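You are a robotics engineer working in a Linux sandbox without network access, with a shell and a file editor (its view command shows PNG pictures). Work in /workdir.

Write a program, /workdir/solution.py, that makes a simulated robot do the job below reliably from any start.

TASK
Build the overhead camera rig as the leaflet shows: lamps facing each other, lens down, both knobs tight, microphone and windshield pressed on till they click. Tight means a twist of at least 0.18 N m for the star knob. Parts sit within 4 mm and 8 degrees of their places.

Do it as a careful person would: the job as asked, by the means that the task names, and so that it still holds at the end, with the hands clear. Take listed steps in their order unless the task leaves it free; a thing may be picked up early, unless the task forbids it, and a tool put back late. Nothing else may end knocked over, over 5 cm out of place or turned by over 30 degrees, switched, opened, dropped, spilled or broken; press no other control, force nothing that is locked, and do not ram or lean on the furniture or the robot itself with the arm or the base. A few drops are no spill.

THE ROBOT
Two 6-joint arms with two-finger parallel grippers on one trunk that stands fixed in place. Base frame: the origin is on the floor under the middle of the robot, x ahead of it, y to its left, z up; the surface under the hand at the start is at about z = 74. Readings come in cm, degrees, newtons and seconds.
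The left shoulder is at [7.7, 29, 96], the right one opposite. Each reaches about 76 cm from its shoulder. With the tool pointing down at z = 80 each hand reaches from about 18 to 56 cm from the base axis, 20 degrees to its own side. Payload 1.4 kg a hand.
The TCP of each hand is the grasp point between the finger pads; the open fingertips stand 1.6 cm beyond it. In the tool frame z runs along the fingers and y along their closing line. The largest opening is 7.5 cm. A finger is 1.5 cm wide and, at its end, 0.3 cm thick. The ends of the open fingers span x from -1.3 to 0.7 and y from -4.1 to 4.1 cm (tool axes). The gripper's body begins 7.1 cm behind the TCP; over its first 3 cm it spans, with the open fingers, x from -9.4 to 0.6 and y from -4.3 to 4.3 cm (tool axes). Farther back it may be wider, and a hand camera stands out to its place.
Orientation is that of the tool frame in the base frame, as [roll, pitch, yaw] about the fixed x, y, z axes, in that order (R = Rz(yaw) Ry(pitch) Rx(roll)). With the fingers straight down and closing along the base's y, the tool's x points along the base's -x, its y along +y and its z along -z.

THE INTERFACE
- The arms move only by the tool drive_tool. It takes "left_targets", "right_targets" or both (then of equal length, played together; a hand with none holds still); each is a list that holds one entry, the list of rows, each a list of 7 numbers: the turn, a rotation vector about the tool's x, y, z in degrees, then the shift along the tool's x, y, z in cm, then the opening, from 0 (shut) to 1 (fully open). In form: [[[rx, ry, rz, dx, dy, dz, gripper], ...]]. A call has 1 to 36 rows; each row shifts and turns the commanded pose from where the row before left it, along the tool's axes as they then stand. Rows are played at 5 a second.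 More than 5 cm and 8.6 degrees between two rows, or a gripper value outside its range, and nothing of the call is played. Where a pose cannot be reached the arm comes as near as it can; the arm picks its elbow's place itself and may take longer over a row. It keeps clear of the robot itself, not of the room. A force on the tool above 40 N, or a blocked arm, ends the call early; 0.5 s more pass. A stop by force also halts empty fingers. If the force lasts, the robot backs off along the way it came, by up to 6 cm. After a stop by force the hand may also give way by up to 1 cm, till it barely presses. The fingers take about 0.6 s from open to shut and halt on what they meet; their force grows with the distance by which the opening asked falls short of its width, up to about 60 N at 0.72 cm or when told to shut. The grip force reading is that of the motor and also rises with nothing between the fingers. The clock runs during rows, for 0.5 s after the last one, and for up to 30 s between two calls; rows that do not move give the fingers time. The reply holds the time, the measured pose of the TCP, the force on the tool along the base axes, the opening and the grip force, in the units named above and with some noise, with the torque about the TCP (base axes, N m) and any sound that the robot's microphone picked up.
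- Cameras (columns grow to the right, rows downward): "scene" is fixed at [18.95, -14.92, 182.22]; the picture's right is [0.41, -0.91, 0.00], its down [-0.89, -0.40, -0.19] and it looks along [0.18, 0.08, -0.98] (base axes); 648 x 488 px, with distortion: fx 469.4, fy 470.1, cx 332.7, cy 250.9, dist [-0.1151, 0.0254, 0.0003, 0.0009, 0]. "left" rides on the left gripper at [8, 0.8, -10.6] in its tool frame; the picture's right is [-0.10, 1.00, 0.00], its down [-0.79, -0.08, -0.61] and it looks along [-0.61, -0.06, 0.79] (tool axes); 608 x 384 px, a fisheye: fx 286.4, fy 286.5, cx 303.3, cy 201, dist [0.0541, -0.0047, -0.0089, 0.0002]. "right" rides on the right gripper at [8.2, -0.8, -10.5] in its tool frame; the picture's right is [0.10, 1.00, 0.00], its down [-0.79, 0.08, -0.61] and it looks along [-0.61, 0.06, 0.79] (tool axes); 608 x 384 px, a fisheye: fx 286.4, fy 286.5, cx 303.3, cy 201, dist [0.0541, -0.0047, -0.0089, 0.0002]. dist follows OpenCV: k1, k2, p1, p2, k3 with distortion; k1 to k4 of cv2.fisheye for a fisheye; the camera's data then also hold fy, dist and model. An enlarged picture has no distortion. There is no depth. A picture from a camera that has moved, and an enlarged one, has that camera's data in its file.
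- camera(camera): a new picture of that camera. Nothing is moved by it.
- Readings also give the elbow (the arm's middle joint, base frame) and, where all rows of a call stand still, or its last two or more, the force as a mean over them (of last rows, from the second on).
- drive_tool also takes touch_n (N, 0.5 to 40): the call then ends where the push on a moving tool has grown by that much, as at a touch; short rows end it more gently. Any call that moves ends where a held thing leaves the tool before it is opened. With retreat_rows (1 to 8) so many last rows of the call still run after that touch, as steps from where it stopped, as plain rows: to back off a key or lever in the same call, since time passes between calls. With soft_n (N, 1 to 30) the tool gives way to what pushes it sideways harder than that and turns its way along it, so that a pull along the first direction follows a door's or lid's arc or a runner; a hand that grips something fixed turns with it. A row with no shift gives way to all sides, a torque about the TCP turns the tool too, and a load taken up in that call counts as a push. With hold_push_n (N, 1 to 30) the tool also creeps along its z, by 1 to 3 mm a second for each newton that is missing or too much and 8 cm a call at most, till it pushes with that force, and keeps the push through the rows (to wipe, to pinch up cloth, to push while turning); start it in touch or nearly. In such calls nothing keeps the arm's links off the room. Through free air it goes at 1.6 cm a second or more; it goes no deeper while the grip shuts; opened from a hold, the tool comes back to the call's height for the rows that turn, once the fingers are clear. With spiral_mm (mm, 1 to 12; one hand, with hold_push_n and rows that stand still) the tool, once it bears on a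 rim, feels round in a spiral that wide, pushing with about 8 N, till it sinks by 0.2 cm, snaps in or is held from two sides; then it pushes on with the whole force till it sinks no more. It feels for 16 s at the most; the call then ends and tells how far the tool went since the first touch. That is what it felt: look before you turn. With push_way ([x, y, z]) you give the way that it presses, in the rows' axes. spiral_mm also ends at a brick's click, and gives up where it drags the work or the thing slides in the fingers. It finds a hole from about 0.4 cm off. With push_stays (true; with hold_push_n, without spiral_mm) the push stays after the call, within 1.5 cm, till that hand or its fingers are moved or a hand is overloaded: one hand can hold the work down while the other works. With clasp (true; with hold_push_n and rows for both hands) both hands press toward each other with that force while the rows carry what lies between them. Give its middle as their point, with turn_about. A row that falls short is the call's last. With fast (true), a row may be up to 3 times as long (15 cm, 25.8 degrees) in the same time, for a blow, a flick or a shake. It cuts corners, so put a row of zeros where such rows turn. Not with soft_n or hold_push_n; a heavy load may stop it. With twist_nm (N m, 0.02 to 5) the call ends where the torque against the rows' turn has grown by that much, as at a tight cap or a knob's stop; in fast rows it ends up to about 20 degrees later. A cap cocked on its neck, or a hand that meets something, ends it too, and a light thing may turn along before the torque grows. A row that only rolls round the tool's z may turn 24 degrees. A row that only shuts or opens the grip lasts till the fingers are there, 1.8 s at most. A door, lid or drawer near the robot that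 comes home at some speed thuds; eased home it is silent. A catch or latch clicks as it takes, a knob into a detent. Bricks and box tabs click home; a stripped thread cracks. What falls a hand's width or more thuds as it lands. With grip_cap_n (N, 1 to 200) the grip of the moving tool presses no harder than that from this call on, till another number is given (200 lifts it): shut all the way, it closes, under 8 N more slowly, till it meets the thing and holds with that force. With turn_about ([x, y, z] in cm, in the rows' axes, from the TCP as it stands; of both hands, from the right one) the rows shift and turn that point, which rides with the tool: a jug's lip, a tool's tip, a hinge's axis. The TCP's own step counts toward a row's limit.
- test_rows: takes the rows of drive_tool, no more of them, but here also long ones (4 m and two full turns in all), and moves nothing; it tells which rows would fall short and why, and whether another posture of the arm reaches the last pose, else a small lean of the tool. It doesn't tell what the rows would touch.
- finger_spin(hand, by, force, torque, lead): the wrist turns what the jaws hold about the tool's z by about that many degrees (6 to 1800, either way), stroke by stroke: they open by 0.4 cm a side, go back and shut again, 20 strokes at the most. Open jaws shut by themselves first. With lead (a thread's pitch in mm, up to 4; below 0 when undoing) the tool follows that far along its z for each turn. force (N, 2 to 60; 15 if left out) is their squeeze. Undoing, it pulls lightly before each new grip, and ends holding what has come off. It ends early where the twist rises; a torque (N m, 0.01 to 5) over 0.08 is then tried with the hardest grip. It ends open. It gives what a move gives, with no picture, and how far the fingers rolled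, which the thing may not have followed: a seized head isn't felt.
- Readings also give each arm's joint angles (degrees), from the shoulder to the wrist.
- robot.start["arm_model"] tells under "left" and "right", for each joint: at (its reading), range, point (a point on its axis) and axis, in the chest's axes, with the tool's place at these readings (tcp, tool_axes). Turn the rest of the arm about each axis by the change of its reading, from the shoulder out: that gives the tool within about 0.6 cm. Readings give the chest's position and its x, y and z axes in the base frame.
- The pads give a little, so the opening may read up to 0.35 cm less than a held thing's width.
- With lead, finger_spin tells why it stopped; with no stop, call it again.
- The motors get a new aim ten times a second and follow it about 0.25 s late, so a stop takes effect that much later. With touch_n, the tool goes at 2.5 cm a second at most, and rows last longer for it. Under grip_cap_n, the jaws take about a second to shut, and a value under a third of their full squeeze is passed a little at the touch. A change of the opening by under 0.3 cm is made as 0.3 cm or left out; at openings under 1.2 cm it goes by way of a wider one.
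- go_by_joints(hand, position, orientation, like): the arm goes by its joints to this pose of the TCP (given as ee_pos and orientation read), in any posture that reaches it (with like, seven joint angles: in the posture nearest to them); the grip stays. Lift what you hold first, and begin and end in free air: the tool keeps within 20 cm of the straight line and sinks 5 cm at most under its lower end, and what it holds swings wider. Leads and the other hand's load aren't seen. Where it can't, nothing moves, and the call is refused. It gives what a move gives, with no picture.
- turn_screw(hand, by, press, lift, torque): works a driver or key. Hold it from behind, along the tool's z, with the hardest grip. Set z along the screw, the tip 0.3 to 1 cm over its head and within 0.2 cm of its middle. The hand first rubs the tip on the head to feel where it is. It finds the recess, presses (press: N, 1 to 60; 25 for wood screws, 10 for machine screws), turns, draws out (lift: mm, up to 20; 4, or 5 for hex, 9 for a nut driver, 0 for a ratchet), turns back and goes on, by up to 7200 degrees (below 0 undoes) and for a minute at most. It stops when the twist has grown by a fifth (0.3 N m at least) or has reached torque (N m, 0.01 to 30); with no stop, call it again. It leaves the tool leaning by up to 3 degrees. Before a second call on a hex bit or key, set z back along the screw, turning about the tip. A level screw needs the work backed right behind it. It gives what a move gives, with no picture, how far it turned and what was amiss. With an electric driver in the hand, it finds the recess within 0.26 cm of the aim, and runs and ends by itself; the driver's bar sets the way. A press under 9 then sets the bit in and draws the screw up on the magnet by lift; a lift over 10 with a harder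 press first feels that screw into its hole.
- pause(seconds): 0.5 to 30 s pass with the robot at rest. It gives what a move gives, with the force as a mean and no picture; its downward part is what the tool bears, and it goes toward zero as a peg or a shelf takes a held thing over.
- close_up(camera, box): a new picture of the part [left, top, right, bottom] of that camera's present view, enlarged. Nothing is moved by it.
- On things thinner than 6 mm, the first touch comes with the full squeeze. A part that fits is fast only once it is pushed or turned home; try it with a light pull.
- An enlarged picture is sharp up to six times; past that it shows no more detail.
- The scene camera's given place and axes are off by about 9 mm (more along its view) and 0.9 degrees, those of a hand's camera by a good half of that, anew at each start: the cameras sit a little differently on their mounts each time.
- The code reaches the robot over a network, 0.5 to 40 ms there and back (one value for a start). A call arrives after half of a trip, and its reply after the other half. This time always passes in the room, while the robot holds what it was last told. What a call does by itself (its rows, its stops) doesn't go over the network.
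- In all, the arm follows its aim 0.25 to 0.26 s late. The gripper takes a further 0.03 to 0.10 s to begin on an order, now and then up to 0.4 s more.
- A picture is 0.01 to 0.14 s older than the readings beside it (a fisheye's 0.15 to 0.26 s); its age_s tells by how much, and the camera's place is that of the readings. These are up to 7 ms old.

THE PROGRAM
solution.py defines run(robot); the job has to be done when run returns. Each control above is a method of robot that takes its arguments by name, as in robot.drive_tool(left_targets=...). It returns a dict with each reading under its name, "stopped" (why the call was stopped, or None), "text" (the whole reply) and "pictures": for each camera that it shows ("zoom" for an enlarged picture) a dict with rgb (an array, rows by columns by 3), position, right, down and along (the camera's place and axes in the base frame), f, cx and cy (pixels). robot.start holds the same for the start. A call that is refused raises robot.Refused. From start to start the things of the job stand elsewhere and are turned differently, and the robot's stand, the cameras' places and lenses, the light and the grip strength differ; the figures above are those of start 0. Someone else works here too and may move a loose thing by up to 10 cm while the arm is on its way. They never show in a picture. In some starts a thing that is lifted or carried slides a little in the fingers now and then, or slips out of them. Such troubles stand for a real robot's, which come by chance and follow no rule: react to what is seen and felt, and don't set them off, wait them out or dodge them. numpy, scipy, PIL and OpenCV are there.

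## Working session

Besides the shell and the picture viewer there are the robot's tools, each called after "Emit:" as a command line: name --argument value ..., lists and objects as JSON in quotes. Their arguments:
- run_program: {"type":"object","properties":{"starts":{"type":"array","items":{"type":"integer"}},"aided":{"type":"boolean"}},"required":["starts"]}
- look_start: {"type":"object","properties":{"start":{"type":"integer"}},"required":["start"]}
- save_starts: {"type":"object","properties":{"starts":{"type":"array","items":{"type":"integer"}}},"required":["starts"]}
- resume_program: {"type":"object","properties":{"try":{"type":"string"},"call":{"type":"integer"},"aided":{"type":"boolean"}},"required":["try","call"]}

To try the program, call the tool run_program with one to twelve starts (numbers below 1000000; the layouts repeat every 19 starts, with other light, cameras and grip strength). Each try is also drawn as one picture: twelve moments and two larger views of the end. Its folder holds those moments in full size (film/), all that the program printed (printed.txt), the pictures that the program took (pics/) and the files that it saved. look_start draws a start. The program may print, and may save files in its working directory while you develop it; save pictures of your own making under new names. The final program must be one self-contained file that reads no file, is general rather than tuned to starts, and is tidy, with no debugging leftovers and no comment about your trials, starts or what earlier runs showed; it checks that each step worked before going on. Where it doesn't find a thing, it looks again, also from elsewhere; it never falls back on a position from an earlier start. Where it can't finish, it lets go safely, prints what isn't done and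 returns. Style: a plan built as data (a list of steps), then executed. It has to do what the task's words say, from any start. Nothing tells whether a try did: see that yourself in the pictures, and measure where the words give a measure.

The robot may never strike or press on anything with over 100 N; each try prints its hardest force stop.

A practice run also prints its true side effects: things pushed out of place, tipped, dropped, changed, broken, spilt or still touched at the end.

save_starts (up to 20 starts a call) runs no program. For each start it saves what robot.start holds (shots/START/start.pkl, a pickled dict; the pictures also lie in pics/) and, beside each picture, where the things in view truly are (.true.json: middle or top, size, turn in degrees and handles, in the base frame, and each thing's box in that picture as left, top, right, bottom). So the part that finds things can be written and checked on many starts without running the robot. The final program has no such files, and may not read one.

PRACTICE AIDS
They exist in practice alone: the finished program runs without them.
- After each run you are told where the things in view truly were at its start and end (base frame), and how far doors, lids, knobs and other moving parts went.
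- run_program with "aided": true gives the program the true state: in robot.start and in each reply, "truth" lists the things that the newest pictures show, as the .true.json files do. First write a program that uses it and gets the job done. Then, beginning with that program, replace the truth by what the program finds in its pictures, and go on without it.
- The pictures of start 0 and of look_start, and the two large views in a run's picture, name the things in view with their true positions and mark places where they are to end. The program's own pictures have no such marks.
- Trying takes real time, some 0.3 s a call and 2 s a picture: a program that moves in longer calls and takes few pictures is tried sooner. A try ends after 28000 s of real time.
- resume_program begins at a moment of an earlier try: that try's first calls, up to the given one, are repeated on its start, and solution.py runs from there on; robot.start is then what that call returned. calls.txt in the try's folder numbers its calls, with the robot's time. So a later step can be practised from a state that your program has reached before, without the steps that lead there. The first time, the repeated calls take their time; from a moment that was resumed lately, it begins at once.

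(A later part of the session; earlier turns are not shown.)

View /workdir/tmp/sn.png

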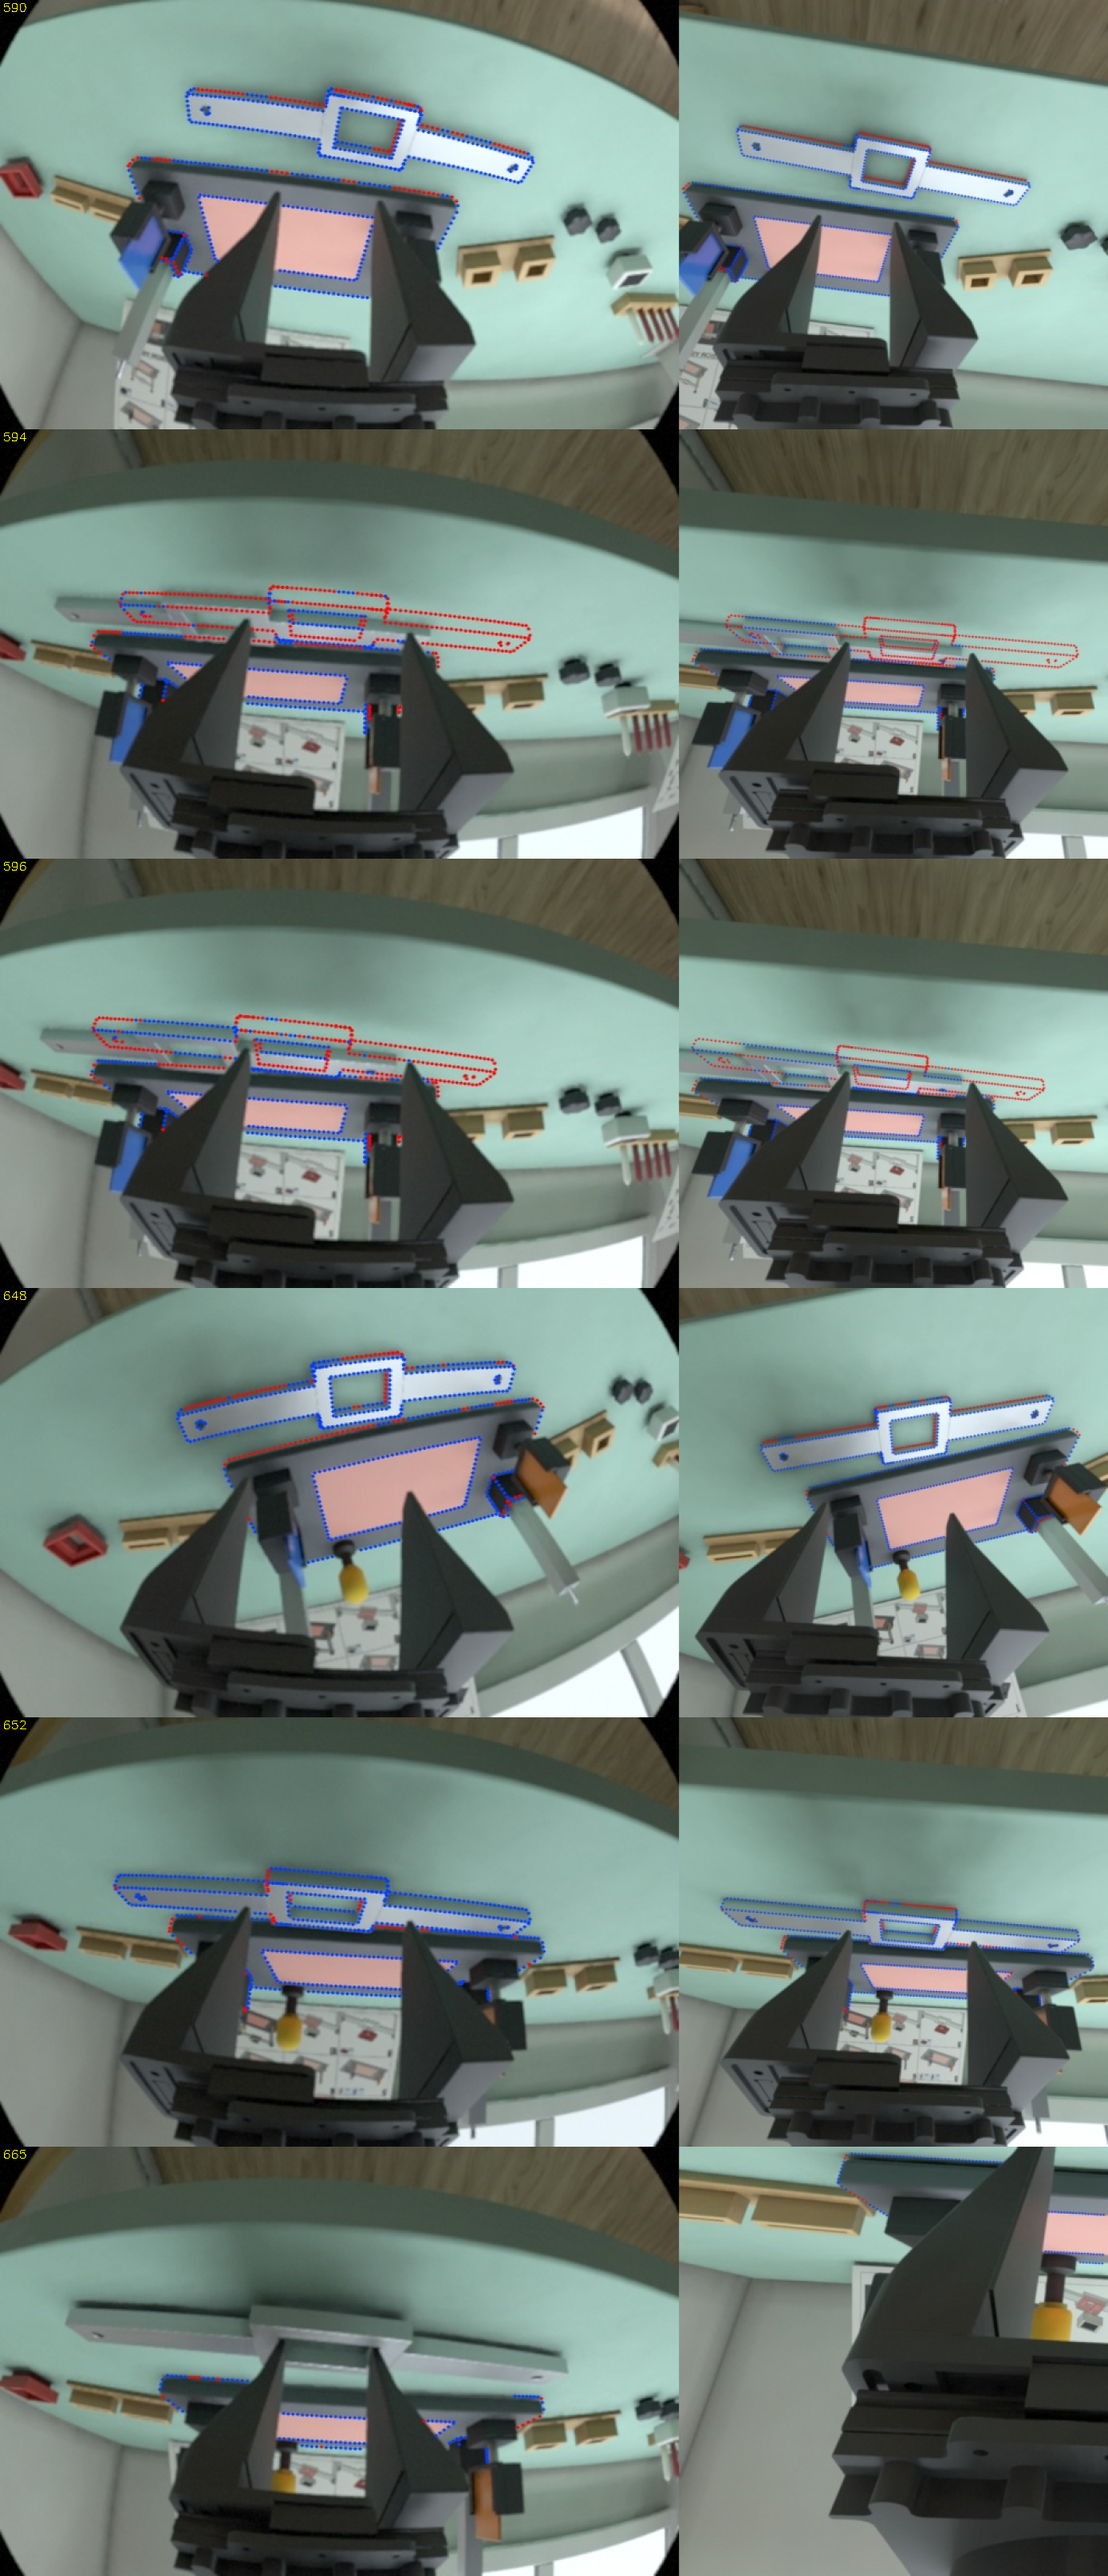

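```bash
cd /workdir && cat dev/src/b_parts.py dev/src/f_plan.py; sed -n 650,664p runs/044_start303/calls.txt | cut -c1-260
```

```text
# ------------------------------------------------------------------------------------- parts

FINGERTIP = np.array([[.6, 0, 1.6], [-.75, 0, 1.6]])     # its corners, in the tool's frame


def pinch(spot, width, closing, cost=0.0, above=-99.0, below=99.0, within=99.0):
    """Grasps of a spot from all around one closing line ('x', '-x', 'y', '-y' or 'z' of the part).

    The fingertips stay `above` and `below` given heights, and `within` a distance past the spot
    sideways, where a table may be. Gives each tool pose with its width and cost."""
    line = {'x': rz(90), '-x': rz(-90), 'y': rz(0), '-y': rz(180), 'z': rx(90)}[closing]
    grasps = []
    for tilt in (180,) if closing == 'z' else range(0, 360, 5):
        T = ry(tilt) @ at(z=-.4)
        tips = apply(T, FINGERTIP)
        way = np.sign(T[0, 2].round(3))
        back = max(0, (way * tips[:, 0]).max() - within)
        lowest, highest = spot[2] + np.sort(tips[:, 2])
        up = max(0, above - lowest) if T[2, 2] < .2 else min(0, below - highest)
        grasps.append((pose(spot) @ line @ at(-way * back, 0, up) @ T, width, cost))
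    return grasps


@dataclass(eq=False)
class Kind:
    """A sort of thing. Its frame has z up as it is built in, and its origin in the middle of its foot."""
    name: str
    shape: Shape
    colours: list        # the colour classes by which it is found
    folds: int           # its symmetry about z
    rests: list          # the ways it can lie on the table, the usual one first
    grasps: list = ()
    squeeze: float = 60
    depth: float = 0     # how far it sinks from first meeting its seat
    lead: float = .2     # and how far till it is sure to be in
    push: float = 8
    clicks: bool = False
    mouths: tuple = (0,)    # where along its x it meets its seat
    corner: tuple = ()      # for a close fit with no lead-in: a corner of the face that enters first
    reversible: bool = False    # whether it is the same upside down
    twins: tuple = ()   # moves after which it looks much alike, though it is not the same

    def __post_init__(self):
        self.symmetries = rz(np.arange(self.folds) * 360 / self.folds)
        if self.reversible:
            self.symmetries = combine([UPRIGHT, at(z=self.shape.high[2]) @ INVERTED], self.symmetries)
        self.round = self.folds > 6
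        self.few_symmetries = self.symmetries[::3 if self.round else 1]
        self.rests = [self.shape.resting(R) for R in self.rests]

    def period(self, rest):
        """The least turn on the table after which it looks the same."""
        return 360 / self.folds if abs(rest[2, 2]) > .99 else 360

    @cached_property
    def holds(self):
        """The grasps in which the pads, and only they, touch the part: tool poses, widths and costs."""
        pad = grid(np.arange(.6, -8, -.2), [1], np.arange(1.6, -6, -.2)).reshape(-1, 3)
        pad = pad[pad[:, 0] > np.interp(pad[:, 2], [-5.6, -4.3, -1.6, 1.6], [-9.4, -6.3, -3.2, -.75])]
        palm = np.array(PALM_BALLS)
        holds = []
        for T, width, cost in self.grasps:
            gaps, backs = [np.array([self.shape.outside(apply(T, pad * [1, side * y, 1])) for side in (1, -1)])
                           for y in (width / 2, width / 2 + .3)]
            patch = pad[(gaps.max(0) < .12) & (pad[:, 2] > -2)]
            room = (self.shape.distance(apply(T, palm[:, :3])) - palm[:, 3]).min()
            if len(patch) > 1 and gaps.min() > -.07 and backs.min() > .15 and room > 0:
                holds.append((T, width, cost + .5 / length(patch.std(0)) + 15 * (len(patch) < 6)))
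        return tuple(map(np.array, zip(*holds)))


def star():
    """The knob's six lobes, as three crossed slabs and a round core."""
    lobe = [apply(rz([a, -a]), [r, 0, z]) for r, a in [(1.66, 3), (1.59, 9), (1.51, 15), (1.3, 30)] for z in (.7, 1.8)]
    slabs = [apply(rz([a, a + 180]), np.vstack(lobe)).reshape(-1, 3) for a in (30, 90, 150)]
    return slabs + [lathe((1.365, .7), (1.365, 1.8))]


UPRIGHT, INVERTED = rz(0), rx(180)
MAT = 1.66      # the height of the mat on the rig's base
MAT_SHAPE = Shape(pink=[box((-5.86, 4.72), 17.04, (0, MAT))])

BASE = Kind('base', Shape(
    plate=[box(17, 32, (0, 1.65), .2)],
    pink=MAT_SHAPE.solids,
    black=twice(walls((3.16, 3.16), (2.08, 2.08), (1.65, 5.4)), 1.94, 13),
    steel=twice([lathe((.85, 1.65), (.85, 2.55), (.58, 3), sides=4)], -5.5, 12),
    brass=[lathe((.35, 1.65), (.35, 2), (.22, 2.4), sides=16) + [6.75, -7, 0]]), ['pink'], 1, [UPRIGHT])

POST_BLOCK = Kind('post block', Shape(
    wood=[box(11.6, 5.6, (0, .56))] + twice(walls((4, 4), (2.36, 2.36), (.56, 2.76)), 3.3)), ['wood'], 2, [UPRIGHT])

FILTER_BLOCK = Kind('filter block', Shape(
    wood=[box(12.4, 4.4, (0, .56))] + twice(walls((5.6, 1.76), (4.45, .45), (.56, 2.18)), 3.3)),
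    ['wood', 'blue'], 2, [UPRIGHT])

MICROPHONE = Kind('microphone', Shape(
    black=[lathe((1.4, 0), (1.4, 1)), lathe((1, 1), (.7, 1.3)), lathe((.7, 1), (.7, 3.4))],
    brass=[lathe((1.03, 3.4), (1.03, 3.8))],
    grey=[lathe((.7, 3.8), (.7, 5.7), (.48, 6))]), ['black', 'pale', 'wood'], 36, [ry(97), UPRIGHT],
    pinch((0, 0, 5), 1.4, 'y', above=4.2, within=.55) + pinch((0, 0, 2.3), 1.4, 'y', within=.8)
    + pinch((0, 0, .6), 2.8, 'y', above=.2, within=1.1) + pinch((0, 0, 3.6), 2.06, 'y', 1, within=.7),
    depth=.75, push=30, clicks=True)

WINDSHIELD = Kind('windshield', Shape(
    yellow=[lathe((1.32, 0), (1.5, .3), (1.5, 2.63), (1.22, 3.34), (.61, 3.75), (.1, 3.8))],
    hole=[lathe((.76, -.01), (.76, .1))]), ['yellow'], 36, [ry(90), UPRIGHT],
    pinch((0, 0, 1.6), 3, 'y', within=1.1) + pinch((0, 0, 1.9), 3.7, 'z', 3), depth=2.2, push=30, clicks=True)

LAMP = Kind('lamp', Shape(
    black=[box(3.4, 3.4, (0, 1.9), .06), box(5, (-1.3, .6), (3.8, 8), .15), box(5, (.6, 1.35), (3.7, 4.1))]
    + twice([box((2.17, 2.5), (.6, 1.35), (4.1, 7.9)), box((1.78, 2.17), (1.04, 1.35), (4.1, 7.62))]),
    steel=[lathe((.5, 1.9), (.5, 3.8), sides=12)],
    led=[box(4.3, (.5, .62), (4.2, 7.7))]), ['black', 'wood'], 1,
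    [UPRIGHT, *rx([93.7, -93.3]), *ry([78, -78, 90, -90]), INVERTED],
    [g for sign in ('', '-') for g in pinch((0, -.1, 6.3), 5, sign + 'x', .3, within=1)
     + pinch((0, -.1, 5.2), 5, sign + 'x', within=1)
     + pinch((0, -.35, 7.4), 1.9, sign + 'y', .7, above=6.8) + pinch((0, 0, 1), 3.4, sign + 'y', 1, above=.3)
     + pinch((0, 0, 1), 3.4, sign + 'x', 1, above=.3)], depth=1.35, push=12, twins=(rz(180),))

BLUE_FILTER, ORANGE_FILTER = [Kind(
    colour + ' filter', Shape(**{colour: [box(4.2, .3, (0, 5.8))]}), [colour, 'pale'], 2, [rx(90), ry(90), UPRIGHT],
    pinch((0, 0, 5), .3, 'y', above=4.5) + pinch((0, 0, 5), 4.2, 'x', 4, above=4.25)
    + pinch((0, 0, 5), 4.2, 'x', 15, above=4.25, within=.05),
    squeeze=30, depth=3.9, lead=.65, push=17, reversible=True) for colour in ('blue', 'orange')]

POST = Kind('post', Shape(
    steel=[np.vstack([box(2, 2, (.45, 15)), box(1.3, 1.3, (0, 0))]),
           lathe((.3, 15), (.3, 16.6), (.18, 16.8), sides=12)]), ['pale'], 4, [ry(90), UPRIGHT],
    [g for z in (7.5, 10, 12, 13.8) for g in pinch((0, 0, z), 2, 'y', 2 / (15 - z), within=.8)],
    depth=3.75, push=10, twins=combine([UPRIGHT, at(z=15) @ INVERTED], at(z=np.linspace(-2.4, 2.4, 5))))

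BAR = Kind('cross bar', Shape(
    steel=walls((7.05, 5.5), (4.8, 3.6), (0, 1)) + twice([box((3.5, 14.6), 2.55, (0, 1))]),
    hole=twice([lathe((.38, .9), (.38, 1.005), sides=16)], 13)), ['pale'], 2, [UPRIGHT],
    [g for x in (0, 2, -2) for g in pinch((x, 0, .5), 5.5, 'y', .6 * abs(x), above=.15)]
    + [g for x in (5.5, -5.5) for g in pinch((x, 0, .5), 2.55, 'y', 5, above=.15)]
    + [g for y in (2.7, -2.7) for g in pinch((0, y, .5), 7.05, 'x', 11, above=.15)], depth=1.8, mouths=(-13, 13))

KNOB = Kind('star knob', Shape(
    black=[lathe((.9, 0), (.9, .7))] + star(),
    hole=[lathe((.33, -.005), (.33, .1), sides=16)]), ['black'], 6, [UPRIGHT, INVERTED, rx(90)],
    pinch((0, 0, 1.2), 3.3, 'y', 0, .35, 1.6) + pinch((0, 0, 1.2), 3, 'x', 30, .35, 1.6, 1.1),
    depth=.85, push=5, twins=(at(z=1.8) @ INVERTED,))

CRADLE = Kind('cradle', Shape(
    red=walls((6.7, 4.9), (6, 4.22), (1.4, 2.4)) + walls((6.7, 4.9), (2.74, 2.74), (1, 1.4))
    + walls((4.6, 3.4), (2.74, 2.74), (0, 1))), ['red'], 2, [UPRIGHT, INVERTED, rx(90), ry(90)],
    pinch((0, 0, 1.8), 4.9, 'y', 0, 1.35, 2.15) + pinch((0, 0, 1.8), 6.7, 'x', 1.5, 1.35, 2.15),
    depth=1, push=5, corner=(2.3, 1.7, 0))

CAMERA = Kind('camera', Shape(
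    white=[box(5.8, 4, (1, 3.79), .4)], screen=[box(4.4, 3, (3.6, 3.8))],
    black=[lathe((1.2, 0), (1.2, 1))]), ['pale', 'black'], 2, [UPRIGHT, INVERTED, rx(90), ry(90)],
    pinch((0, 0, 2.8), 4, 'y', 0, 2.4, 3.4) + pinch((0, 0, 2.8), 5.8, 'x', .3, 2.4, 3.4),
    depth=1, push=5, corner=(2.9, 2, 1))


# What is to be found, the more striking things first, and the blocks in whose slots some of them stand.
INVENTORY = [POST_BLOCK, POST, POST, FILTER_BLOCK, BLUE_FILTER, ORANGE_FILTER, CRADLE, WINDSHIELD, BAR, LAMP, LAMP,
             CAMERA, MICROPHONE, KNOB, KNOB]
BLOCK_OF = {POST: POST_BLOCK, BLUE_FILTER: FILTER_BLOCK, ORANGE_FILTER: FILTER_BLOCK}
SLOTS = at([-3.3, 3.3], 0, .6)


class Thing(Frame):
    """A thing on the table or in the rig. Its stance gives the covariance with which it may lie off its pose."""

    def __init__(self, kind, T, parent=None, stance=None):
        super().__init__(T, parent, kind.shape)
        self.kind, self.stance = kind, stance
        self.rivals = []        # other poses that a closer look may yet bear out
        self.origins = []       # where it has lain on the table
        self.hold = None        # the tool's pose on it, as it was last meant to be taken
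        self.entered = False    # whether it stands straight in its seat's mouth, or deeper
        self.turned = 0         # how far it has been screwed on

    @property
    def middle(self):
        return apply(self.world, self.shape.middle)

    @property
    def region(self):
        return self.middle + 1.2 * (apply(self.world, self.shape.bounds) - self.middle)

    @property
    def flat(self):
        """Whether it lies so low that the fingertips have to touch the table to take it."""
        return np.ptp(self.region[:, 2]) < .8

    @property
    def spot(self):
        return at(*self.middle[:2], apply(self.world, self.shape.corners)[:, 2].min())

    def within(self, other):
        return other.shape.outside(apply(inv(other.world), self.middle)) < -.1

    def variants(self):
        """Its pose, and other ways in which it could lie on the same spot."""
        spot, shape = self.spot, self.shape
        poses = spot @ rz(np.array([0, -45, 45, -90, 90]) / shape.radius) @ inv(spot) @ self.world
        if shape.radius > 6:
            along = self.world[:3, (shape.high - shape.low).argmax()] * [1, 1, 0]
            shifts = np.outer([0, -1.5, 1.5, 0, 0], along) + np.outer([0, 0, 0, -.8, .8], np.cross(UP, along))
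            return list(combine(pose(shifts), poses))
        return [*poses, *[spot @ rz(yaw) @ R for R in self.kind.rests for yaw in np.arange(0, self.kind.period(R), 30)]]

    def leanings(self):
        """Ways in which it could lie on the same spot with one side propped up, or both."""
        tilts = [rz(way) @ rx(angle) @ rz(-way) for angle in (15, 40) for way in range(0, 360, 45)]
        ways = rz([0, 180]) @ self.world
        tilted, rolled = [[self.spot @ self.shape.resting(T) for T in poses] for poses in (
            combine(tilts, ways), combine(ways, rz(np.arange(0, 360 / self.kind.folds, 30))))]
        return [*tilted, *combine(at(z=np.arange(.4, self.shape.radius / 2.5, 1.4)), rolled)]

    def fallen(self):
        """Its pose if it drops straight onto the table and comes to rest in the nearest way."""
        rests = combine(rz(np.arange(0, 360, 5)), self.kind.rests)
        return at(*self.middle[:2], TABLE) @ nearest_pose(rests, self.shape.resting(self.world))


# ---------------------------------------------------------------------------------- planning

PEDESTAL = Shape(black=[box((-10, 16.5), 96, (78, 86.3))] + twice([lathe((6.5, 86), (6.5, 101), sides=8)], 6, 30))
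CELLS = np.arange(0, 100.0), np.arange(-85, 85.0), np.arange(0, 50.0) + TABLE
APPROACH = 4.5      # the hand comes in and leaves along its fingers from at least this far
SPARE = 1.8         # the fingers open this much wider than a part to take it
RELEASE = 1.0       # and this much to let it go
LIFT = 3.0          # a part is lifted straight up at least this far
HOVER = 0.8         # and lined up this far above its seat's mouth
STOPOVER_COST = 1.5
MARGIN = 2.5        # on its way an arm keeps this far from everything
SWEEP = np.array([.7, .7, .55, .45, .35, .2])   # about how far the hand sweeps per degree of each joint


def apart(balls, bulk):
    """Roughly, the least distance between each set of balls and an arm's bulk."""
    radii = balls[..., 3].reshape(-1, balls.shape[-2]).max(0, initial=0)
    balls = balls[..., (radii > 1.5) | (np.arange(len(radii)) % 5 == 0), :][..., None, :]
    return (length(balls[..., :3] - bulk[:, :3]) - balls[..., 3] - bulk[:, 3]).min((-1, -2))


class Scene:
    """All that the arms have to keep clear of."""

    def __init__(self, arms):
        self.arms, self.things = arms, []
        self.shunned = []       # tool poses at which the present step has failed
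        self.clutter = grid(*CELLS)[..., 2] - TABLE - 17
        self.free_table = np.zeros(self.clutter.shape[:2], bool)

    def furnish(self, height, bare):
        """Takes in the clutter's heights and the bare table, both given on the floor plan."""
        cells = np.moveaxis((grid(*CELLS[:2]) - [axis[0] for axis in FLOOR_PLAN]) / CELL, -1, 0)
        height = ndimage.map_coordinates(ndimage.maximum_filter(height, 2), cells, order=0, mode='nearest')
        self.clutter = ndimage.distance_transform_edt(CELLS[2] - TABLE >= height[..., None]) - .5
        self.free_table = ndimage.map_coordinates(bare, cells, order=0)

    def distance(self, points, ignore=(), within=5.0):
        """The distance from points to the nearest fixed or loose thing, where it is less than `within`."""
        cell = (points - [axis[0] for axis in CELLS]).T
        nearest = ndimage.map_coordinates(self.clutter, cell, order=1, mode='nearest')
        shapes = [(t.world, t.shape) for t in self.things if not any(t.rides_on(other) for other in ignore)]
        for T, shape in shapes + [(np.eye(4), PEDESTAL)]:
            corners = apply(T, shape.bounds)
            low, high = corners.min(0), corners.max(0)
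            near = True
            for axis in range(3):
                near = near & (np.abs(points[:, axis] - (low + high)[axis] / 2) < (high - low)[axis] / 2 + within)
            if near.any():
                nearest[near] = np.minimum(nearest[near], shape.distance(apply(inv(T), points[near])))
        return nearest

    def other(self, arm):
        return self.arms[self.arms[0] is arm]

    def clearance(self, arm, q, gap, ignore=(), load=None, other_arm=True):
< truncated lines 280-313 >
...< .08] = np.inf
        for height in 6, 9:
            cost += 2.5 * (room_at(raised(height)(T)) < 0)
        live = np.isfinite(cost)
        cost[live] += 1.5 / reach_left(arm.solve(T[live]))
        for failed in self.shunned:
            cost += 6 * (length(delta(failed, T) / [15, 15, 15, 25, 25, 25]) < 1)
        return cost + 8 / np.maximum(room, 1) + .3 / np.maximum(clear, .01)


def backed(distance):
    return lambda T: T @ at(z=-distance)


def raised(height):
    return lambda T: at(z=height) @ T


def standoff(shape, holds, gap):
    """How far the open hand has to back off from each hold of a shape to be well clear of it."""
    distances = APPROACH + 1.5 * np.arange(5)
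    balls = finger_balls(np.minimum(gap, FULL_GAP))
    clear = [(shape.distance(apply(backed(d)(holds), balls[..., :3])) - balls[..., 3]).min(-1) > 1.2
             for d in distances[:-1]]
    return distances[np.argmax(clear + [np.ones_like(clear[0])], axis=0)]


def ways_out(shape, holds, gap, count):
    """The ways by which `count` tool poses, which repeat these holds of a shape, are reached and left."""
    distance = np.resize(standoff(shape, holds, gap), count)
    return [backed(distance / 2), backed(distance)]


def swung(axis, angle):
    """Turns poses about the z axis of the frame `axis`."""
    return lambda T: axis @ rz(angle) @ inv(axis) @ T


@dataclass
class Options:
    """For each hold of a part: what it costs one arm at one place, and the tool's pose for it."""
    cost: np.ndarray
    tool: np.ndarray


def rate_holds(scene, arm, thing, poses, ways, spare, chosen=slice(None), extra=0.0):
    """Rates the (chosen) holds of a thing at the best of several like poses, which may cost extra."""
    G, width, _ = [a[chosen] for a in thing.kind.holds]
    T = combine(poses, G)
    ways = ways + ways_out(thing.shape, G, width + spare, len(T))
    cost = scene.rate(arm, T, np.tile(width, len(poses)) + spare, ways, [thing]).reshape(len(poses), -1)
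    cost += np.reshape(extra, (-1, 1))
    return Options(cost.min(0), T.reshape(len(poses), -1, 4, 4)[cost.argmin(0), np.arange(len(G))])


def rate_picks(scene, arm, thing, askew=0, spare=SPARE):
    """Rates the holds of a thing where it lies. Each number `askew` adds other ways to be a little off them."""
    limits = (.2, .2, .4, 3, 3, 11 * spare) if thing.parent is None else (0, 0, .2, 5, 5, 5)
    offsets = np.random.default_rng(askew).uniform((-1, -1, 0, -1, -1, -1), 1, (20 if askew else 0, 6)) * limits
    if thing.flat:
        offsets[:, 2:5] = 0
    offsets, middle = np.vstack([np.zeros(6), offsets]), pose(thing.middle)
    poses = combine(middle @ motion(offsets) @ inv(middle), thing.world @ thing.kind.symmetries)
    extra = np.repeat(length(offsets * (5, 5, 5, .3, .3, .25)), len(thing.kind.symmetries)) + 2 * (spare < SPARE)
    return rate_holds(scene, arm, thing, poses, [raised(LIFT)], spare, extra=extra)


def seat_poses(kind, seat):
    return seat @ (rz(np.arange(0, 360, 15)) if kind is KNOB else kind.symmetries)


def seat_ways(kind, seat):
    """Where else the hand has to get with a part at its seat: above it, and round with a knob."""
    return [raised(kind.depth + HOVER)] + [swung(seat, -a) for a in (30, 60) if kind is KNOB]


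def rate_seats(scene, arm, thing, seat):
    return rate_holds(scene, arm, thing, seat_poses(thing.kind, seat), seat_ways(thing.kind, seat), RELEASE)


def free_spots(scene, thing, count=9):
    """Places on the table or on the rig's mat with room for a thing, spread over where the arms work well."""
    rig = next(t for t in scene.things if t.kind is BASE)
    spots = grid(np.arange(22, 56, 2), np.arange(-48, 49, 2), [TABLE]).reshape(-1, 3)
    spots = np.vstack([spots, apply(rig.world, [-.6, 0, MAT])])
    size = thing.shape.radius
    ring = apply(rz(np.arange(0, 360, 30)), [size + 1.5, 0, 0])
    cells = np.round((spots[:, None] + ring)[..., :2] - [CELLS[0][0], CELLS[1][0]]).astype(int)
    on_table = scene.free_table[cells[..., 0], cells[..., 1]].all(1)
    room = scene.distance(spots + .8 * UP, [thing], 12) - size
    room[-1] = scene.distance(spots[-1:] + 2 * UP, [thing, rig], 12)[0] - size if size < 4.5 else 0
    from_arm = np.hypot(spots[:, 0] - 6, np.abs(spots[:, 1]) - 30)
    merit = np.where(on_table & (room > 2), np.minimum(room, 7) - np.abs(from_arm - 35) / 4, -np.inf)
    chosen = []
    while len(chosen) < count and np.isfinite(merit.max()):
        chosen.append(spots[merit.argmax()])
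        merit[length(spots - chosen[-1]) < 9] = -np.inf
    return chosen


def stopovers(scene, thing, rests=None):
    """Poses in which a thing can be set down to be taken anew; unless told otherwise, upright or as it usually lies."""
    kind = thing.kind
    if rests is None:
        rests = [R for R in kind.rests if R is kind.rests[0] or (R[2, 2] > .99 and kind not in BLOCK_OF)]
    return [pose(spot) @ rz(yaw) @ thing.shape.resting(R) for spot in free_spots(scene, thing)
            for R in rests for yaw in np.arange(0, kind.period(R), 30)]


def shortlist(cost, count=24):
    """The indices of a spread of the cheaper finite costs."""
    order = np.argsort(cost)[:np.isfinite(cost).sum()]
    return order[np.unique((np.linspace(0, 1, count) ** 2 * (len(order) - 1)).astype(int))] if len(order) else order


def from_above(holds, poses):
    """Which holds have the fingers level and above the table in any of a thing's poses."""
    heights = np.einsum('pi,hij->phj', np.unique(poses[:, 2].round(3), axis=0), holds)
    tips = heights[..., :3] @ FINGERTIP.T + heights[..., 3:]
    return ((heights[..., 2] < .2) & (np.abs(heights[..., 1]) < .3) & (tips.min(-1) > TABLE)).any(0)


def cheapest_at(scene, thing, poses, costs, spare):
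    """For each pose of a thing: the least of the given costs per arm and hold plus the cost of using it there."""
    best, turns = (np.full(len(poses), np.inf), [None] * len(poses)), thing.kind.few_symmetries
    for arm, cost in costs.items():
        chosen = shortlist(np.where(from_above(thing.kind.holds[0], combine(poses, turns)), cost, np.inf))
        if not len(chosen):
            continue
        G, width, _ = [a[chosen] for a in thing.kind.holds]
        T = combine(combine(poses, turns), G)
        ways = [raised(LIFT), ways_out(thing.shape, G, width + spare, len(T))[1]]
        total = scene.rate(arm, T, np.resize(width, len(T)) + spare, ways, [thing])
        total = total.reshape(len(poses), len(turns), -1).min(1) + cost[chosen]
        for i in np.flatnonzero(total.min(1) < best[0]):
            best[0][i], best[1][i] = total[i].min(), (arm, chosen[total[i].argmin()])
    return best


@dataclass
class Leg:
    """One carry: the arm, its hold of the part, where it takes it, and a stopover unless it ends in the seat."""
    cost: float
    arm: Arm = None
    hold: np.ndarray = None
    width: float = 0
    gap: float = 0
    pick: np.ndarray = None
    stopover: np.ndarray = None


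def plan_carry(scene, thing, seat, by_then=nullcontext, direct=True):
    """The first leg of the best way to bring a thing to its seat. `by_then` gives the scene for the last leg.

    A thing that can't be righted from where it lies is laid elsewhere, or turned part of the way and left to tip."""
    def leg(cost, arm, i, stopover=None):
        return Leg(cost, arm, G[i], width[i], width[i] + spare, picks[arm].tool[i], stopover)

    def by_way_of(poses):
        there, how = cheapest_at(scene, thing, poses, {arm: picks[arm].cost + hold_cost for arm in picks}, RELEASE)
        return [leg(cost + STOPOVER_COST, *way, T) for cost, way, T in zip(there, how, poses) if way]

    def and_on(firsts, costs):
        with by_then():
            onward = cheapest_at(scene, thing, [first.stopover for first in firsts], costs, SPARE)[0]
        return [replace(first, cost=first.cost + cost) for first, cost in zip(firsts, onward)]

    G, width, hold_cost = thing.kind.holds
    with by_then():
        seats = {arm: rate_seats(scene, arm, thing, seat).cost + hold_cost for arm in scene.arms}
    legs = [Leg(np.inf)]
    for askew, spare in enumerate(SPARE * np.array([1, 1, .5, 1, 1, .5, 1, 1, 2, 2.5, 2, 2.5])):
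        picks = {arm: rate_picks(scene, arm, thing, askew, spare) for arm in scene.arms}
        for arm in scene.arms if direct else ():
            total = picks[arm].cost + seats[arm]
            legs.append(leg(total.min(), arm, total.argmin()))
        least = min(p.cost.min() for p in picks.values()) + min(c.min() for c in seats.values())
        if least + STOPOVER_COST + 2 < min(each.cost for each in legs):
            usual = stopovers(scene, thing)
            firsts = by_way_of(usual)
            legs += and_on(firsts, seats)
            if usual and not firsts and thing.world[2, 2] < .5:
                righting = {arm: rate_holds(scene, arm, thing, usual, [raised(LIFT)], RELEASE).cost + hold_cost + 6
                            for arm in scene.arms}
                legs += and_on(by_way_of(stopovers(scene, thing, [thing.fallen()])), righting)
                tilts = [a for a in (30, 55, 100, 110) if a < angle_between(thing.world[:3, 2], UP) - 30]
                rests = [turn(axis, way * a) for axis in (0, 1) for way in (1, -1) for a in tilts]
                tilted = by_way_of(stopovers(scene, thing, rests))
                legs += [replace(first, cost=first.cost + 24 - 16 * first.stopover[2, 2]) for first in tilted]
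        best = min(legs, key=lambda each: each.cost)
        if best.cost < least + 12 + 5 * askew:
            break
    return best


def plan_path(scene, arm, goal):
    """Joint angles to pass through on the way to `goal`, and the distance that the arm keeps from things on it.

    Free ways are grown out of both ends till two can be joined. The longer that takes, the closer they may pass."""
    ends, random = np.array([arm.q, goal]), np.random.default_rng(0)
    room = scene.clearance(arm, ends, arm.gap, load=arm.held)

    def headway(starts, stops):
        """Which share of each straight way is free."""
        counts = (length((stops - starts) * SWEEP) / min(margin, 1.2)).astype(int) + 2
        shares, leg = np.concatenate([np.linspace(0, 1, n) for n in counts]), np.repeat(np.arange(len(counts)), counts)
        q = stops[leg] - (stops - starts)[leg] * (1 - shares[:, None])
        needed = np.minimum((room - .15 + length((q[:, None] - ends) * SWEEP) / 6).min(1), margin)
        free = scene.clearance(arm, q, arm.gap, load=arm.held) >= needed
        return np.minimum.reduceat(np.where(free, 1, shares - 1 / (counts[leg] - 1)), counts.cumsum() - counts)

    def grown(ways):
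        """Further ways that go on from the outermost ones: up and back along the fingers, later also at random."""
        tips = np.array([way[-1] for way in ways])
        rarity = (length((tips[:, None] - tips) * SWEEP) < 4).sum(1) ** -2.0
        chosen = random.choice(len(ways), 50, p=rarity / rarity.sum())
        plain = random.random(50) < 1 / (1 + generation)
        up, back = plain * random.random((2, 50)) ** 2
        jolts = motion(random.normal(size=(50, 6)) * [4, 4, 4, 10, 10, 10] * ~plain[:, None])
        tips = tips[chosen]
        aims = arm.solve(raised(20 * up)(backed(10 * back)(arm.correction @ arm.true_pose(tips) @ jolts)))
        steps = (aims - tips) * headway(tips, aims).clip(0)[:, None]
        usable = (arm.slack(tips + steps) > 3) & (length(steps * SWEEP) > .8)
        return [np.vstack([ways[i], tip]) for i, tip in compress(zip(chosen, tips + steps), usable)]

    def shortened(route):
        if len(route) < 3:
            return list(route)
        return [route[0], *shortened(route[1 + np.flatnonzero(headway(route[0], route[1:]) == 1).max(initial=0):])]

    outward, inward = [ends[:1]], [ends[1:]]
    for generation, margin in enumerate([MARGIN] * 4 + [1.6] * 4 + [.9] * 8 if room[1] > -1 else []):
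        pairs = np.unique(random.integers(0, [len(outward), len(inward)], (96, 2)), axis=0)
        routes = [(np.vstack([outward[i], inward[j][::-1]]), outward[i][-1], inward[j][-1]) for i, j in pairs]
        routes.sort(key=lambda route: length(np.diff(route[0], axis=0) * SWEEP).sum())
        for first in range(0, len(routes), 12):
            some, starts, stops = zip(*routes[first:first + 12])
            for route in compress(some, headway(np.array(starts), np.array(stops)) == 1):
                return shortened(route), margin
        outward, inward = outward + grown(outward), inward + grown(inward)
        if generation > 1: note('   ways', len(outward), len(inward), np.ptp(arm.true_pose(np.array([w[-1] for w in inward]))[:, :3, 3], axis=0), level=4)  #dbg
    raise Mishap('there is no free way for the arm')


def plan_lookout(scene, arm, points, elsewhere):
    """Joint angles from which the arm's camera has a good view of some points, well away from the other arm."""
    other, spot = scene.other(arm), points.mean(0)
    q = np.random.default_rng(0).uniform([-35, -30, 50, -10, 50, -80], [70, 50, 135, 82, 130, 80], (30000, 6))
    q = np.vstack([arm.q, q])
    cameras = arm.camera_pose(q, arm.errors)
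    off_centre = arm.lens.project(apply(inv(cameras), spot)) - arm.lens.centre + [0, 95]
    sight = cameras[:, :3, 3] - spot
    merit = 30 / np.maximum(length(sight), 22) - length((q - arm.q) * SWEEP) / 250
    for viewer in [other] * int(length(other.tool.T[:3, 3] - spot) < 20) + [arm] * elsewhere:
        merit *= .3 + length(np.cross(unit(sight), unit(viewer.camera.world[:3, 3] - spot)))
    fitting = np.flatnonzero((np.abs(off_centre) < [160, 45]).all(1) & (cameras[:, 2, 3] > TABLE + 16))
    balls = arm.balls(q[fitting], arm.gap)
    low = (balls[..., 2] - balls[..., 3]).min(1) < TABLE + 11
    fitting = fitting[~low & (apart(balls, other.bulk()) > 7) & (arm.slack(q[fitting]) > 5)]
    fitting = fitting[np.argsort(-merit[fitting])[:600]]
    fitting = fitting[scene.clearance(arm, q[fitting], arm.gap) > 2.9]
    if not len(fitting):
        return None
    eyes = cameras[fitting, None, :3, 3]
    lines = points + np.linspace(.1, .95, 30)[:, None, None, None] * (eyes - points)
    blocked = (scene.distance(lines.reshape(-1, 3), [other.tool], 1) < 0).reshape(lines.shape[:-1]).any(0)
    blocked |= screened(eyes, points, np.vstack([other.balls(other.q, other.gap), other.screen()]))
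    blocked |= ~arm.lens.shows(arm.lens.project(apply(inv(cameras[fitting]), points)), np.array([75, 10]))
    merit = merit[fitting] * (1.05 - blocked.mean(1)) ** 2
    note('   lookout', arm.name, len(fitting), merit.max(), 1 - blocked.mean(1)[merit.argmax()], length(sight[fitting[merit.argmax()]]), level=2)  #dbg
    return q[fitting[merit.argmax()]]
650 761.6 s drive_tool
651 761.7 s camera
652 761.9 s close_up
653 763.7 s drive_tool
654 764.8 s drive_tool
655 766.0 s drive_tool
656 767.1 s drive_tool
657 768.7 s drive_tool
658 771.0 s drive_tool
659 772.8 s drive_tool
660 778.7 s drive_tool
661 780.5 s drive_tool
662 781.7 s drive_tool
663 782.8 s drive_tool
664 782.9 s camera
```

```bash
cd /workdir && cat dev/src/g_robot.py; grep -l straddle runs/*/log.txt | while read f; do echo $f; grep -A1 -B0 "straddle" $f | cut -c1-90; done | head -90
```

```text
# ------------------------------------------------------------------------------------- robot

class Driver:
    """Moves the arms and takes pictures."""

    def __init__(self, robot):
        self.robot = robot
        self.arms = [Arm(name, robot.start) for name in ('left', 'right')]
        self.scene = Scene(self.arms)
        self.clicks = 0

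    def play(self, arm, aims, **options):
        """Gives the motors one aim after another, in rows. Tells why they were stopped, if they were."""
        rows, reached = [], [arm.aim]
        for aim in aims:
            step = delta(reached[-1], aim)
            for remaining in range(int(max(length(step[:3]) / 4.8, length(step[3:]) / 8.4)) + 1, 0, -1):
                step = delta(reached[-1], aim) / remaining
                shift, turning = step[:3].round(2), step[3:].round(1)
                reached.append(reached[-1] @ motion([*shift, *turning]))
                rows.append(np.r_[turning, shift, arm.opening].tolist())
        for some in np.array_split(np.arange(len(rows)), (len(rows) + 35) // 36):
            reply = self.robot.drive_tool(**{arm.name + '_targets': [[rows[i] for i in some]]}, **options)
            arm.aim = reached[some[-1] + 1]
            self.clicks += reply['text'].count('snap')
            for each in self.arms:
                each.read(reply)
            if reply['stopped']:
                return reply['stopped']
        return None

    def follow(self, arm, angles, pace, **options):
        """Leads the motors' aim through a close series of joint angles, at most `pace` cm a row, and rests there."""
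        angles = np.vstack([joints_for(arm.side, arm.aim), angles])
        poses = links(arm.side, angles)[-1]
        steps = delta(poses[:-1], poses[1:])
        rows = np.r_[0, np.cumsum(np.maximum(length(steps[:, :3]) / pace, length(steps[:, 3:]) / min(8, 3 * pace)))]
        stops = np.r_[np.linspace(0, rows[-1], int(rows[-1]) + 2)[1:], rows[-1], rows[-1]]
        angles = np.stack([np.interp(stops, rows, joint) for joint in angles.T], -1)
        return self.play(arm, links(arm.side, angles)[-1], **options)

    def glide(self, arm, angles, pace):
        """Moves through free air, with each joint's aim as far ahead as its friction needs."""
        arm.feel_free()
        last = angles[-1] - angles[-20]
        lead = np.where(np.abs(last) > FRICTION / 8, FRICTION * np.sign(last), arm.lead)
        if stopped := self.follow(arm, angles + lead, pace):
            raise Mishap('the arm was stopped: ' + stopped)

    def travel(self, arm, goal):
        """Brings the arm to the joint angles `goal` by a free way."""
        for tolerance in (1, 1.5, 2, 3):
            miss = delta(arm.true_pose(goal), arm.true_pose(arm.q))
            if length(miss[:3]) < tolerance and length(miss[3:]) < 2.5 * tolerance:
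                return
            arm.correct(arm.bent_pose())
            arm.located = False
            path, margin = plan_path(self.scene, arm, goal)
            if margin < MARGIN: note('   narrow path', len(path), margin)  #dbg
            self.glide(arm, np.vstack([np.linspace(a, b, 60) for a, b in zip(path, path[1:])]), 1.6 * margin)
            arm.feel_free()
        raise Mishap('the arm does not get there')

    def make_room(self, arm):
        """Moves the arm a little away from the other one, if they are close."""
        q = arm.q + np.vstack([np.zeros(6), np.random.default_rng(0).normal(size=(400, 6))]) * 2 / SWEEP
        room = [self.scene.clearance(arm, each, arm.gap, load=arm.held, other_arm=False)
                for each in (q, (q + arm.q) / 2)]
        distance = apart(arm.balls(q, arm.gap, arm.held), self.scene.other(arm).bulk())
        gain = (distance - distance[0]) * (np.min(room, 0) > MARGIN) * (arm.slack(q) > 3)
        if distance[0] < 7 and gain.max() > 1:
            self.glide(arm, np.linspace(arm.q, q[gain.argmax()], 20), 2.5)

    def line(self, arm, T):
        """Joint angles along the straight line from the tool to the true pose T."""
        return arm.solve(arm.tool.T @ motion(np.linspace(0, 1, 20)[:, None] * delta(arm.tool.T, T)))

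    def slide(self, arm, T, pace=1.0):
        arm.feel_free()
        self.glide(arm, self.line(arm, T), pace)

    def settle(self, arm, T, tolerance=.1, pace=1.0):
        """Slides to T, or onto something just short of it, and makes up for what the soft joints leave over."""
        overrun = 0
        for _ in range(4):
            start = arm.tool.T[:3, 3]
            self.slide(arm, T, pace)
            arm.feel_free()
            miss = T[:3, 3] - arm.tool.T[:3, 3]
            overrun += miss
            note('      settle', miss * 10, length(delta(T, arm.tool.T)[3:]), arm.force, level=3)  #dbg
            if length(miss * [1, 1, .5]) < tolerance and length(delta(T, arm.tool.T)[3:]) < 10 * tolerance:
                return
            if length(miss) > np.clip(3 * length(arm.tool.T[:3, 3] - start), .4, 1.7):
                self.slide(arm, pose(-overrun) @ arm.tool.T)
                arm.feel_free()
                note('      blocked', (T[:3, 3] - arm.tool.T[:3, 3]) * 10, arm.force)  #dbg
                break
        if length(miss) > .85:
            self.scene.shunned.append(T)
            raise Mishap('the hand has met something')

    def bear(self, arm, T, point, force):
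        """The motors' aim with which the tool, held at the true pose T, exerts a force at a point."""
        q = arm.solve(T)
        return q + joint_torques(arm.side, q, point, force) * (1 / STIFFNESS + arm.errors[12:18])

    def press(self, arm, T, point, force):
        """Presses straight down. Aiming the tool lower instead would make the soft wrist shove sideways."""
        way = arm.solve(raised(-1)(T)) - arm.solve(T)
        aim = self.bear(arm, T, point, -force * UP) + np.where(np.abs(way) > .15, FRICTION * np.sign(way), arm.lead)
        return self.follow(arm, np.linspace(joints_for(arm.side, arm.aim), aim, 20), 1.2)

    def rub(self, arm, poses, point, forces, **options):
        """Takes the tool through a series of poses, one a row, while it exerts a force or a series of them."""
        way = np.diff(arm.solve(poses), axis=0, prepend=[arm.q])
        aims = [self.bear(arm, T, point, force) for T, force in zip(poses, np.broadcast_to(forces, (len(poses), 3)))]
        aims = links(arm.side, aims + FRICTION * np.clip(way / .05, -1, 1))[-1]
        return self.play(arm, [*aims, aims[-1], aims[-1]], **options)

    def relax(self, arm):
        """Takes the strain off the arm where it stands. If the arm just goes along, it had none."""
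        for _ in range(2):
            ahead = arm.strain / STIFFNESS
            if np.abs(ahead).max() > .5:
                q, T, s = arm.q, arm.tool.T, arm.strain / STIFFNESS + arm.lead  #dbg
                self.follow(arm, np.linspace(joints_for(arm.side, arm.aim), arm.solve(arm.tool.T), 20), 2.5)
                note('      relax', q, s, arm.q - q, arm.strain / STIFFNESS + arm.lead, arm.tool.T[:3, 3] - T[:3, 3], level=3)  #dbg
                if arm.strain / STIFFNESS @ ahead > .7 * ahead @ ahead:
                    arm.feel_free()

    def open_to(self, arm, gap):
        arm.opening = min(gap / FULL_GAP, 1.0)
        self.play(arm, [arm.aim])

    def shut(self, arm, force):
        arm.opening = 0.0
        self.play(arm, [arm.aim] * 3, grip_cap_n=force)

    def look(self, arm, points=None):
        """A view from the arm's camera; a close one if there are points to be shown."""
        screen = self.scene.other(arm).screen()
        if points is None:
            return View(self.robot.camera(camera=arm.name)['pictures'][arm.name], arm, screen)
        pixels = arm.pixels(points)
        middle, half = (pixels.min(0) + pixels.max(0)) / 2, np.clip(np.ptp(pixels, axis=0).max() / 2, 45, 185)
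        middle = np.clip(middle, half, arm.lens.size - half)
        region = np.r_[middle - half, middle + half].astype(int).tolist()
        return View(self.robot.close_up(camera=arm.name, box=region)['pictures']['zoom'], arm, screen)
runs/036_start170/log.txt
[640 709s]       straddle [-0.32 -0.22  0.14  0.46 -0.49  0.68] [np.float64(0.663372714185
[641 711s]       straddle [-0.42 -0.04 -0.09  0.17 -0.72  0.18] [np.float64(0.663372714185
[642 712s]    shut 7.12 for 7.05
runs/042_start303/log.txt
[556 646s]       straddle [-0.12  0.56  0.05 -1.12 -0.38  0.23] [np.float64(0.772175821122
[557 648s]       straddle [-0.05  0.1   0.03 -0.3  -0.11  0.08] [np.float64(0.772175821122
[558 650s]    shut 7.12 for 7.05
runs/044_start303/log.txt
[657 769s]       straddle [ 0.18 -0.65 -0.19  1.44  0.39 -0.01] [np.float64(0.715314670349
[658 771s]       straddle [-1.13 -0.27 -0.41  0.48 -1.7   0.03] [np.float64(0.715314670349
[659 773s]    shut 0.0 for 7.05
```

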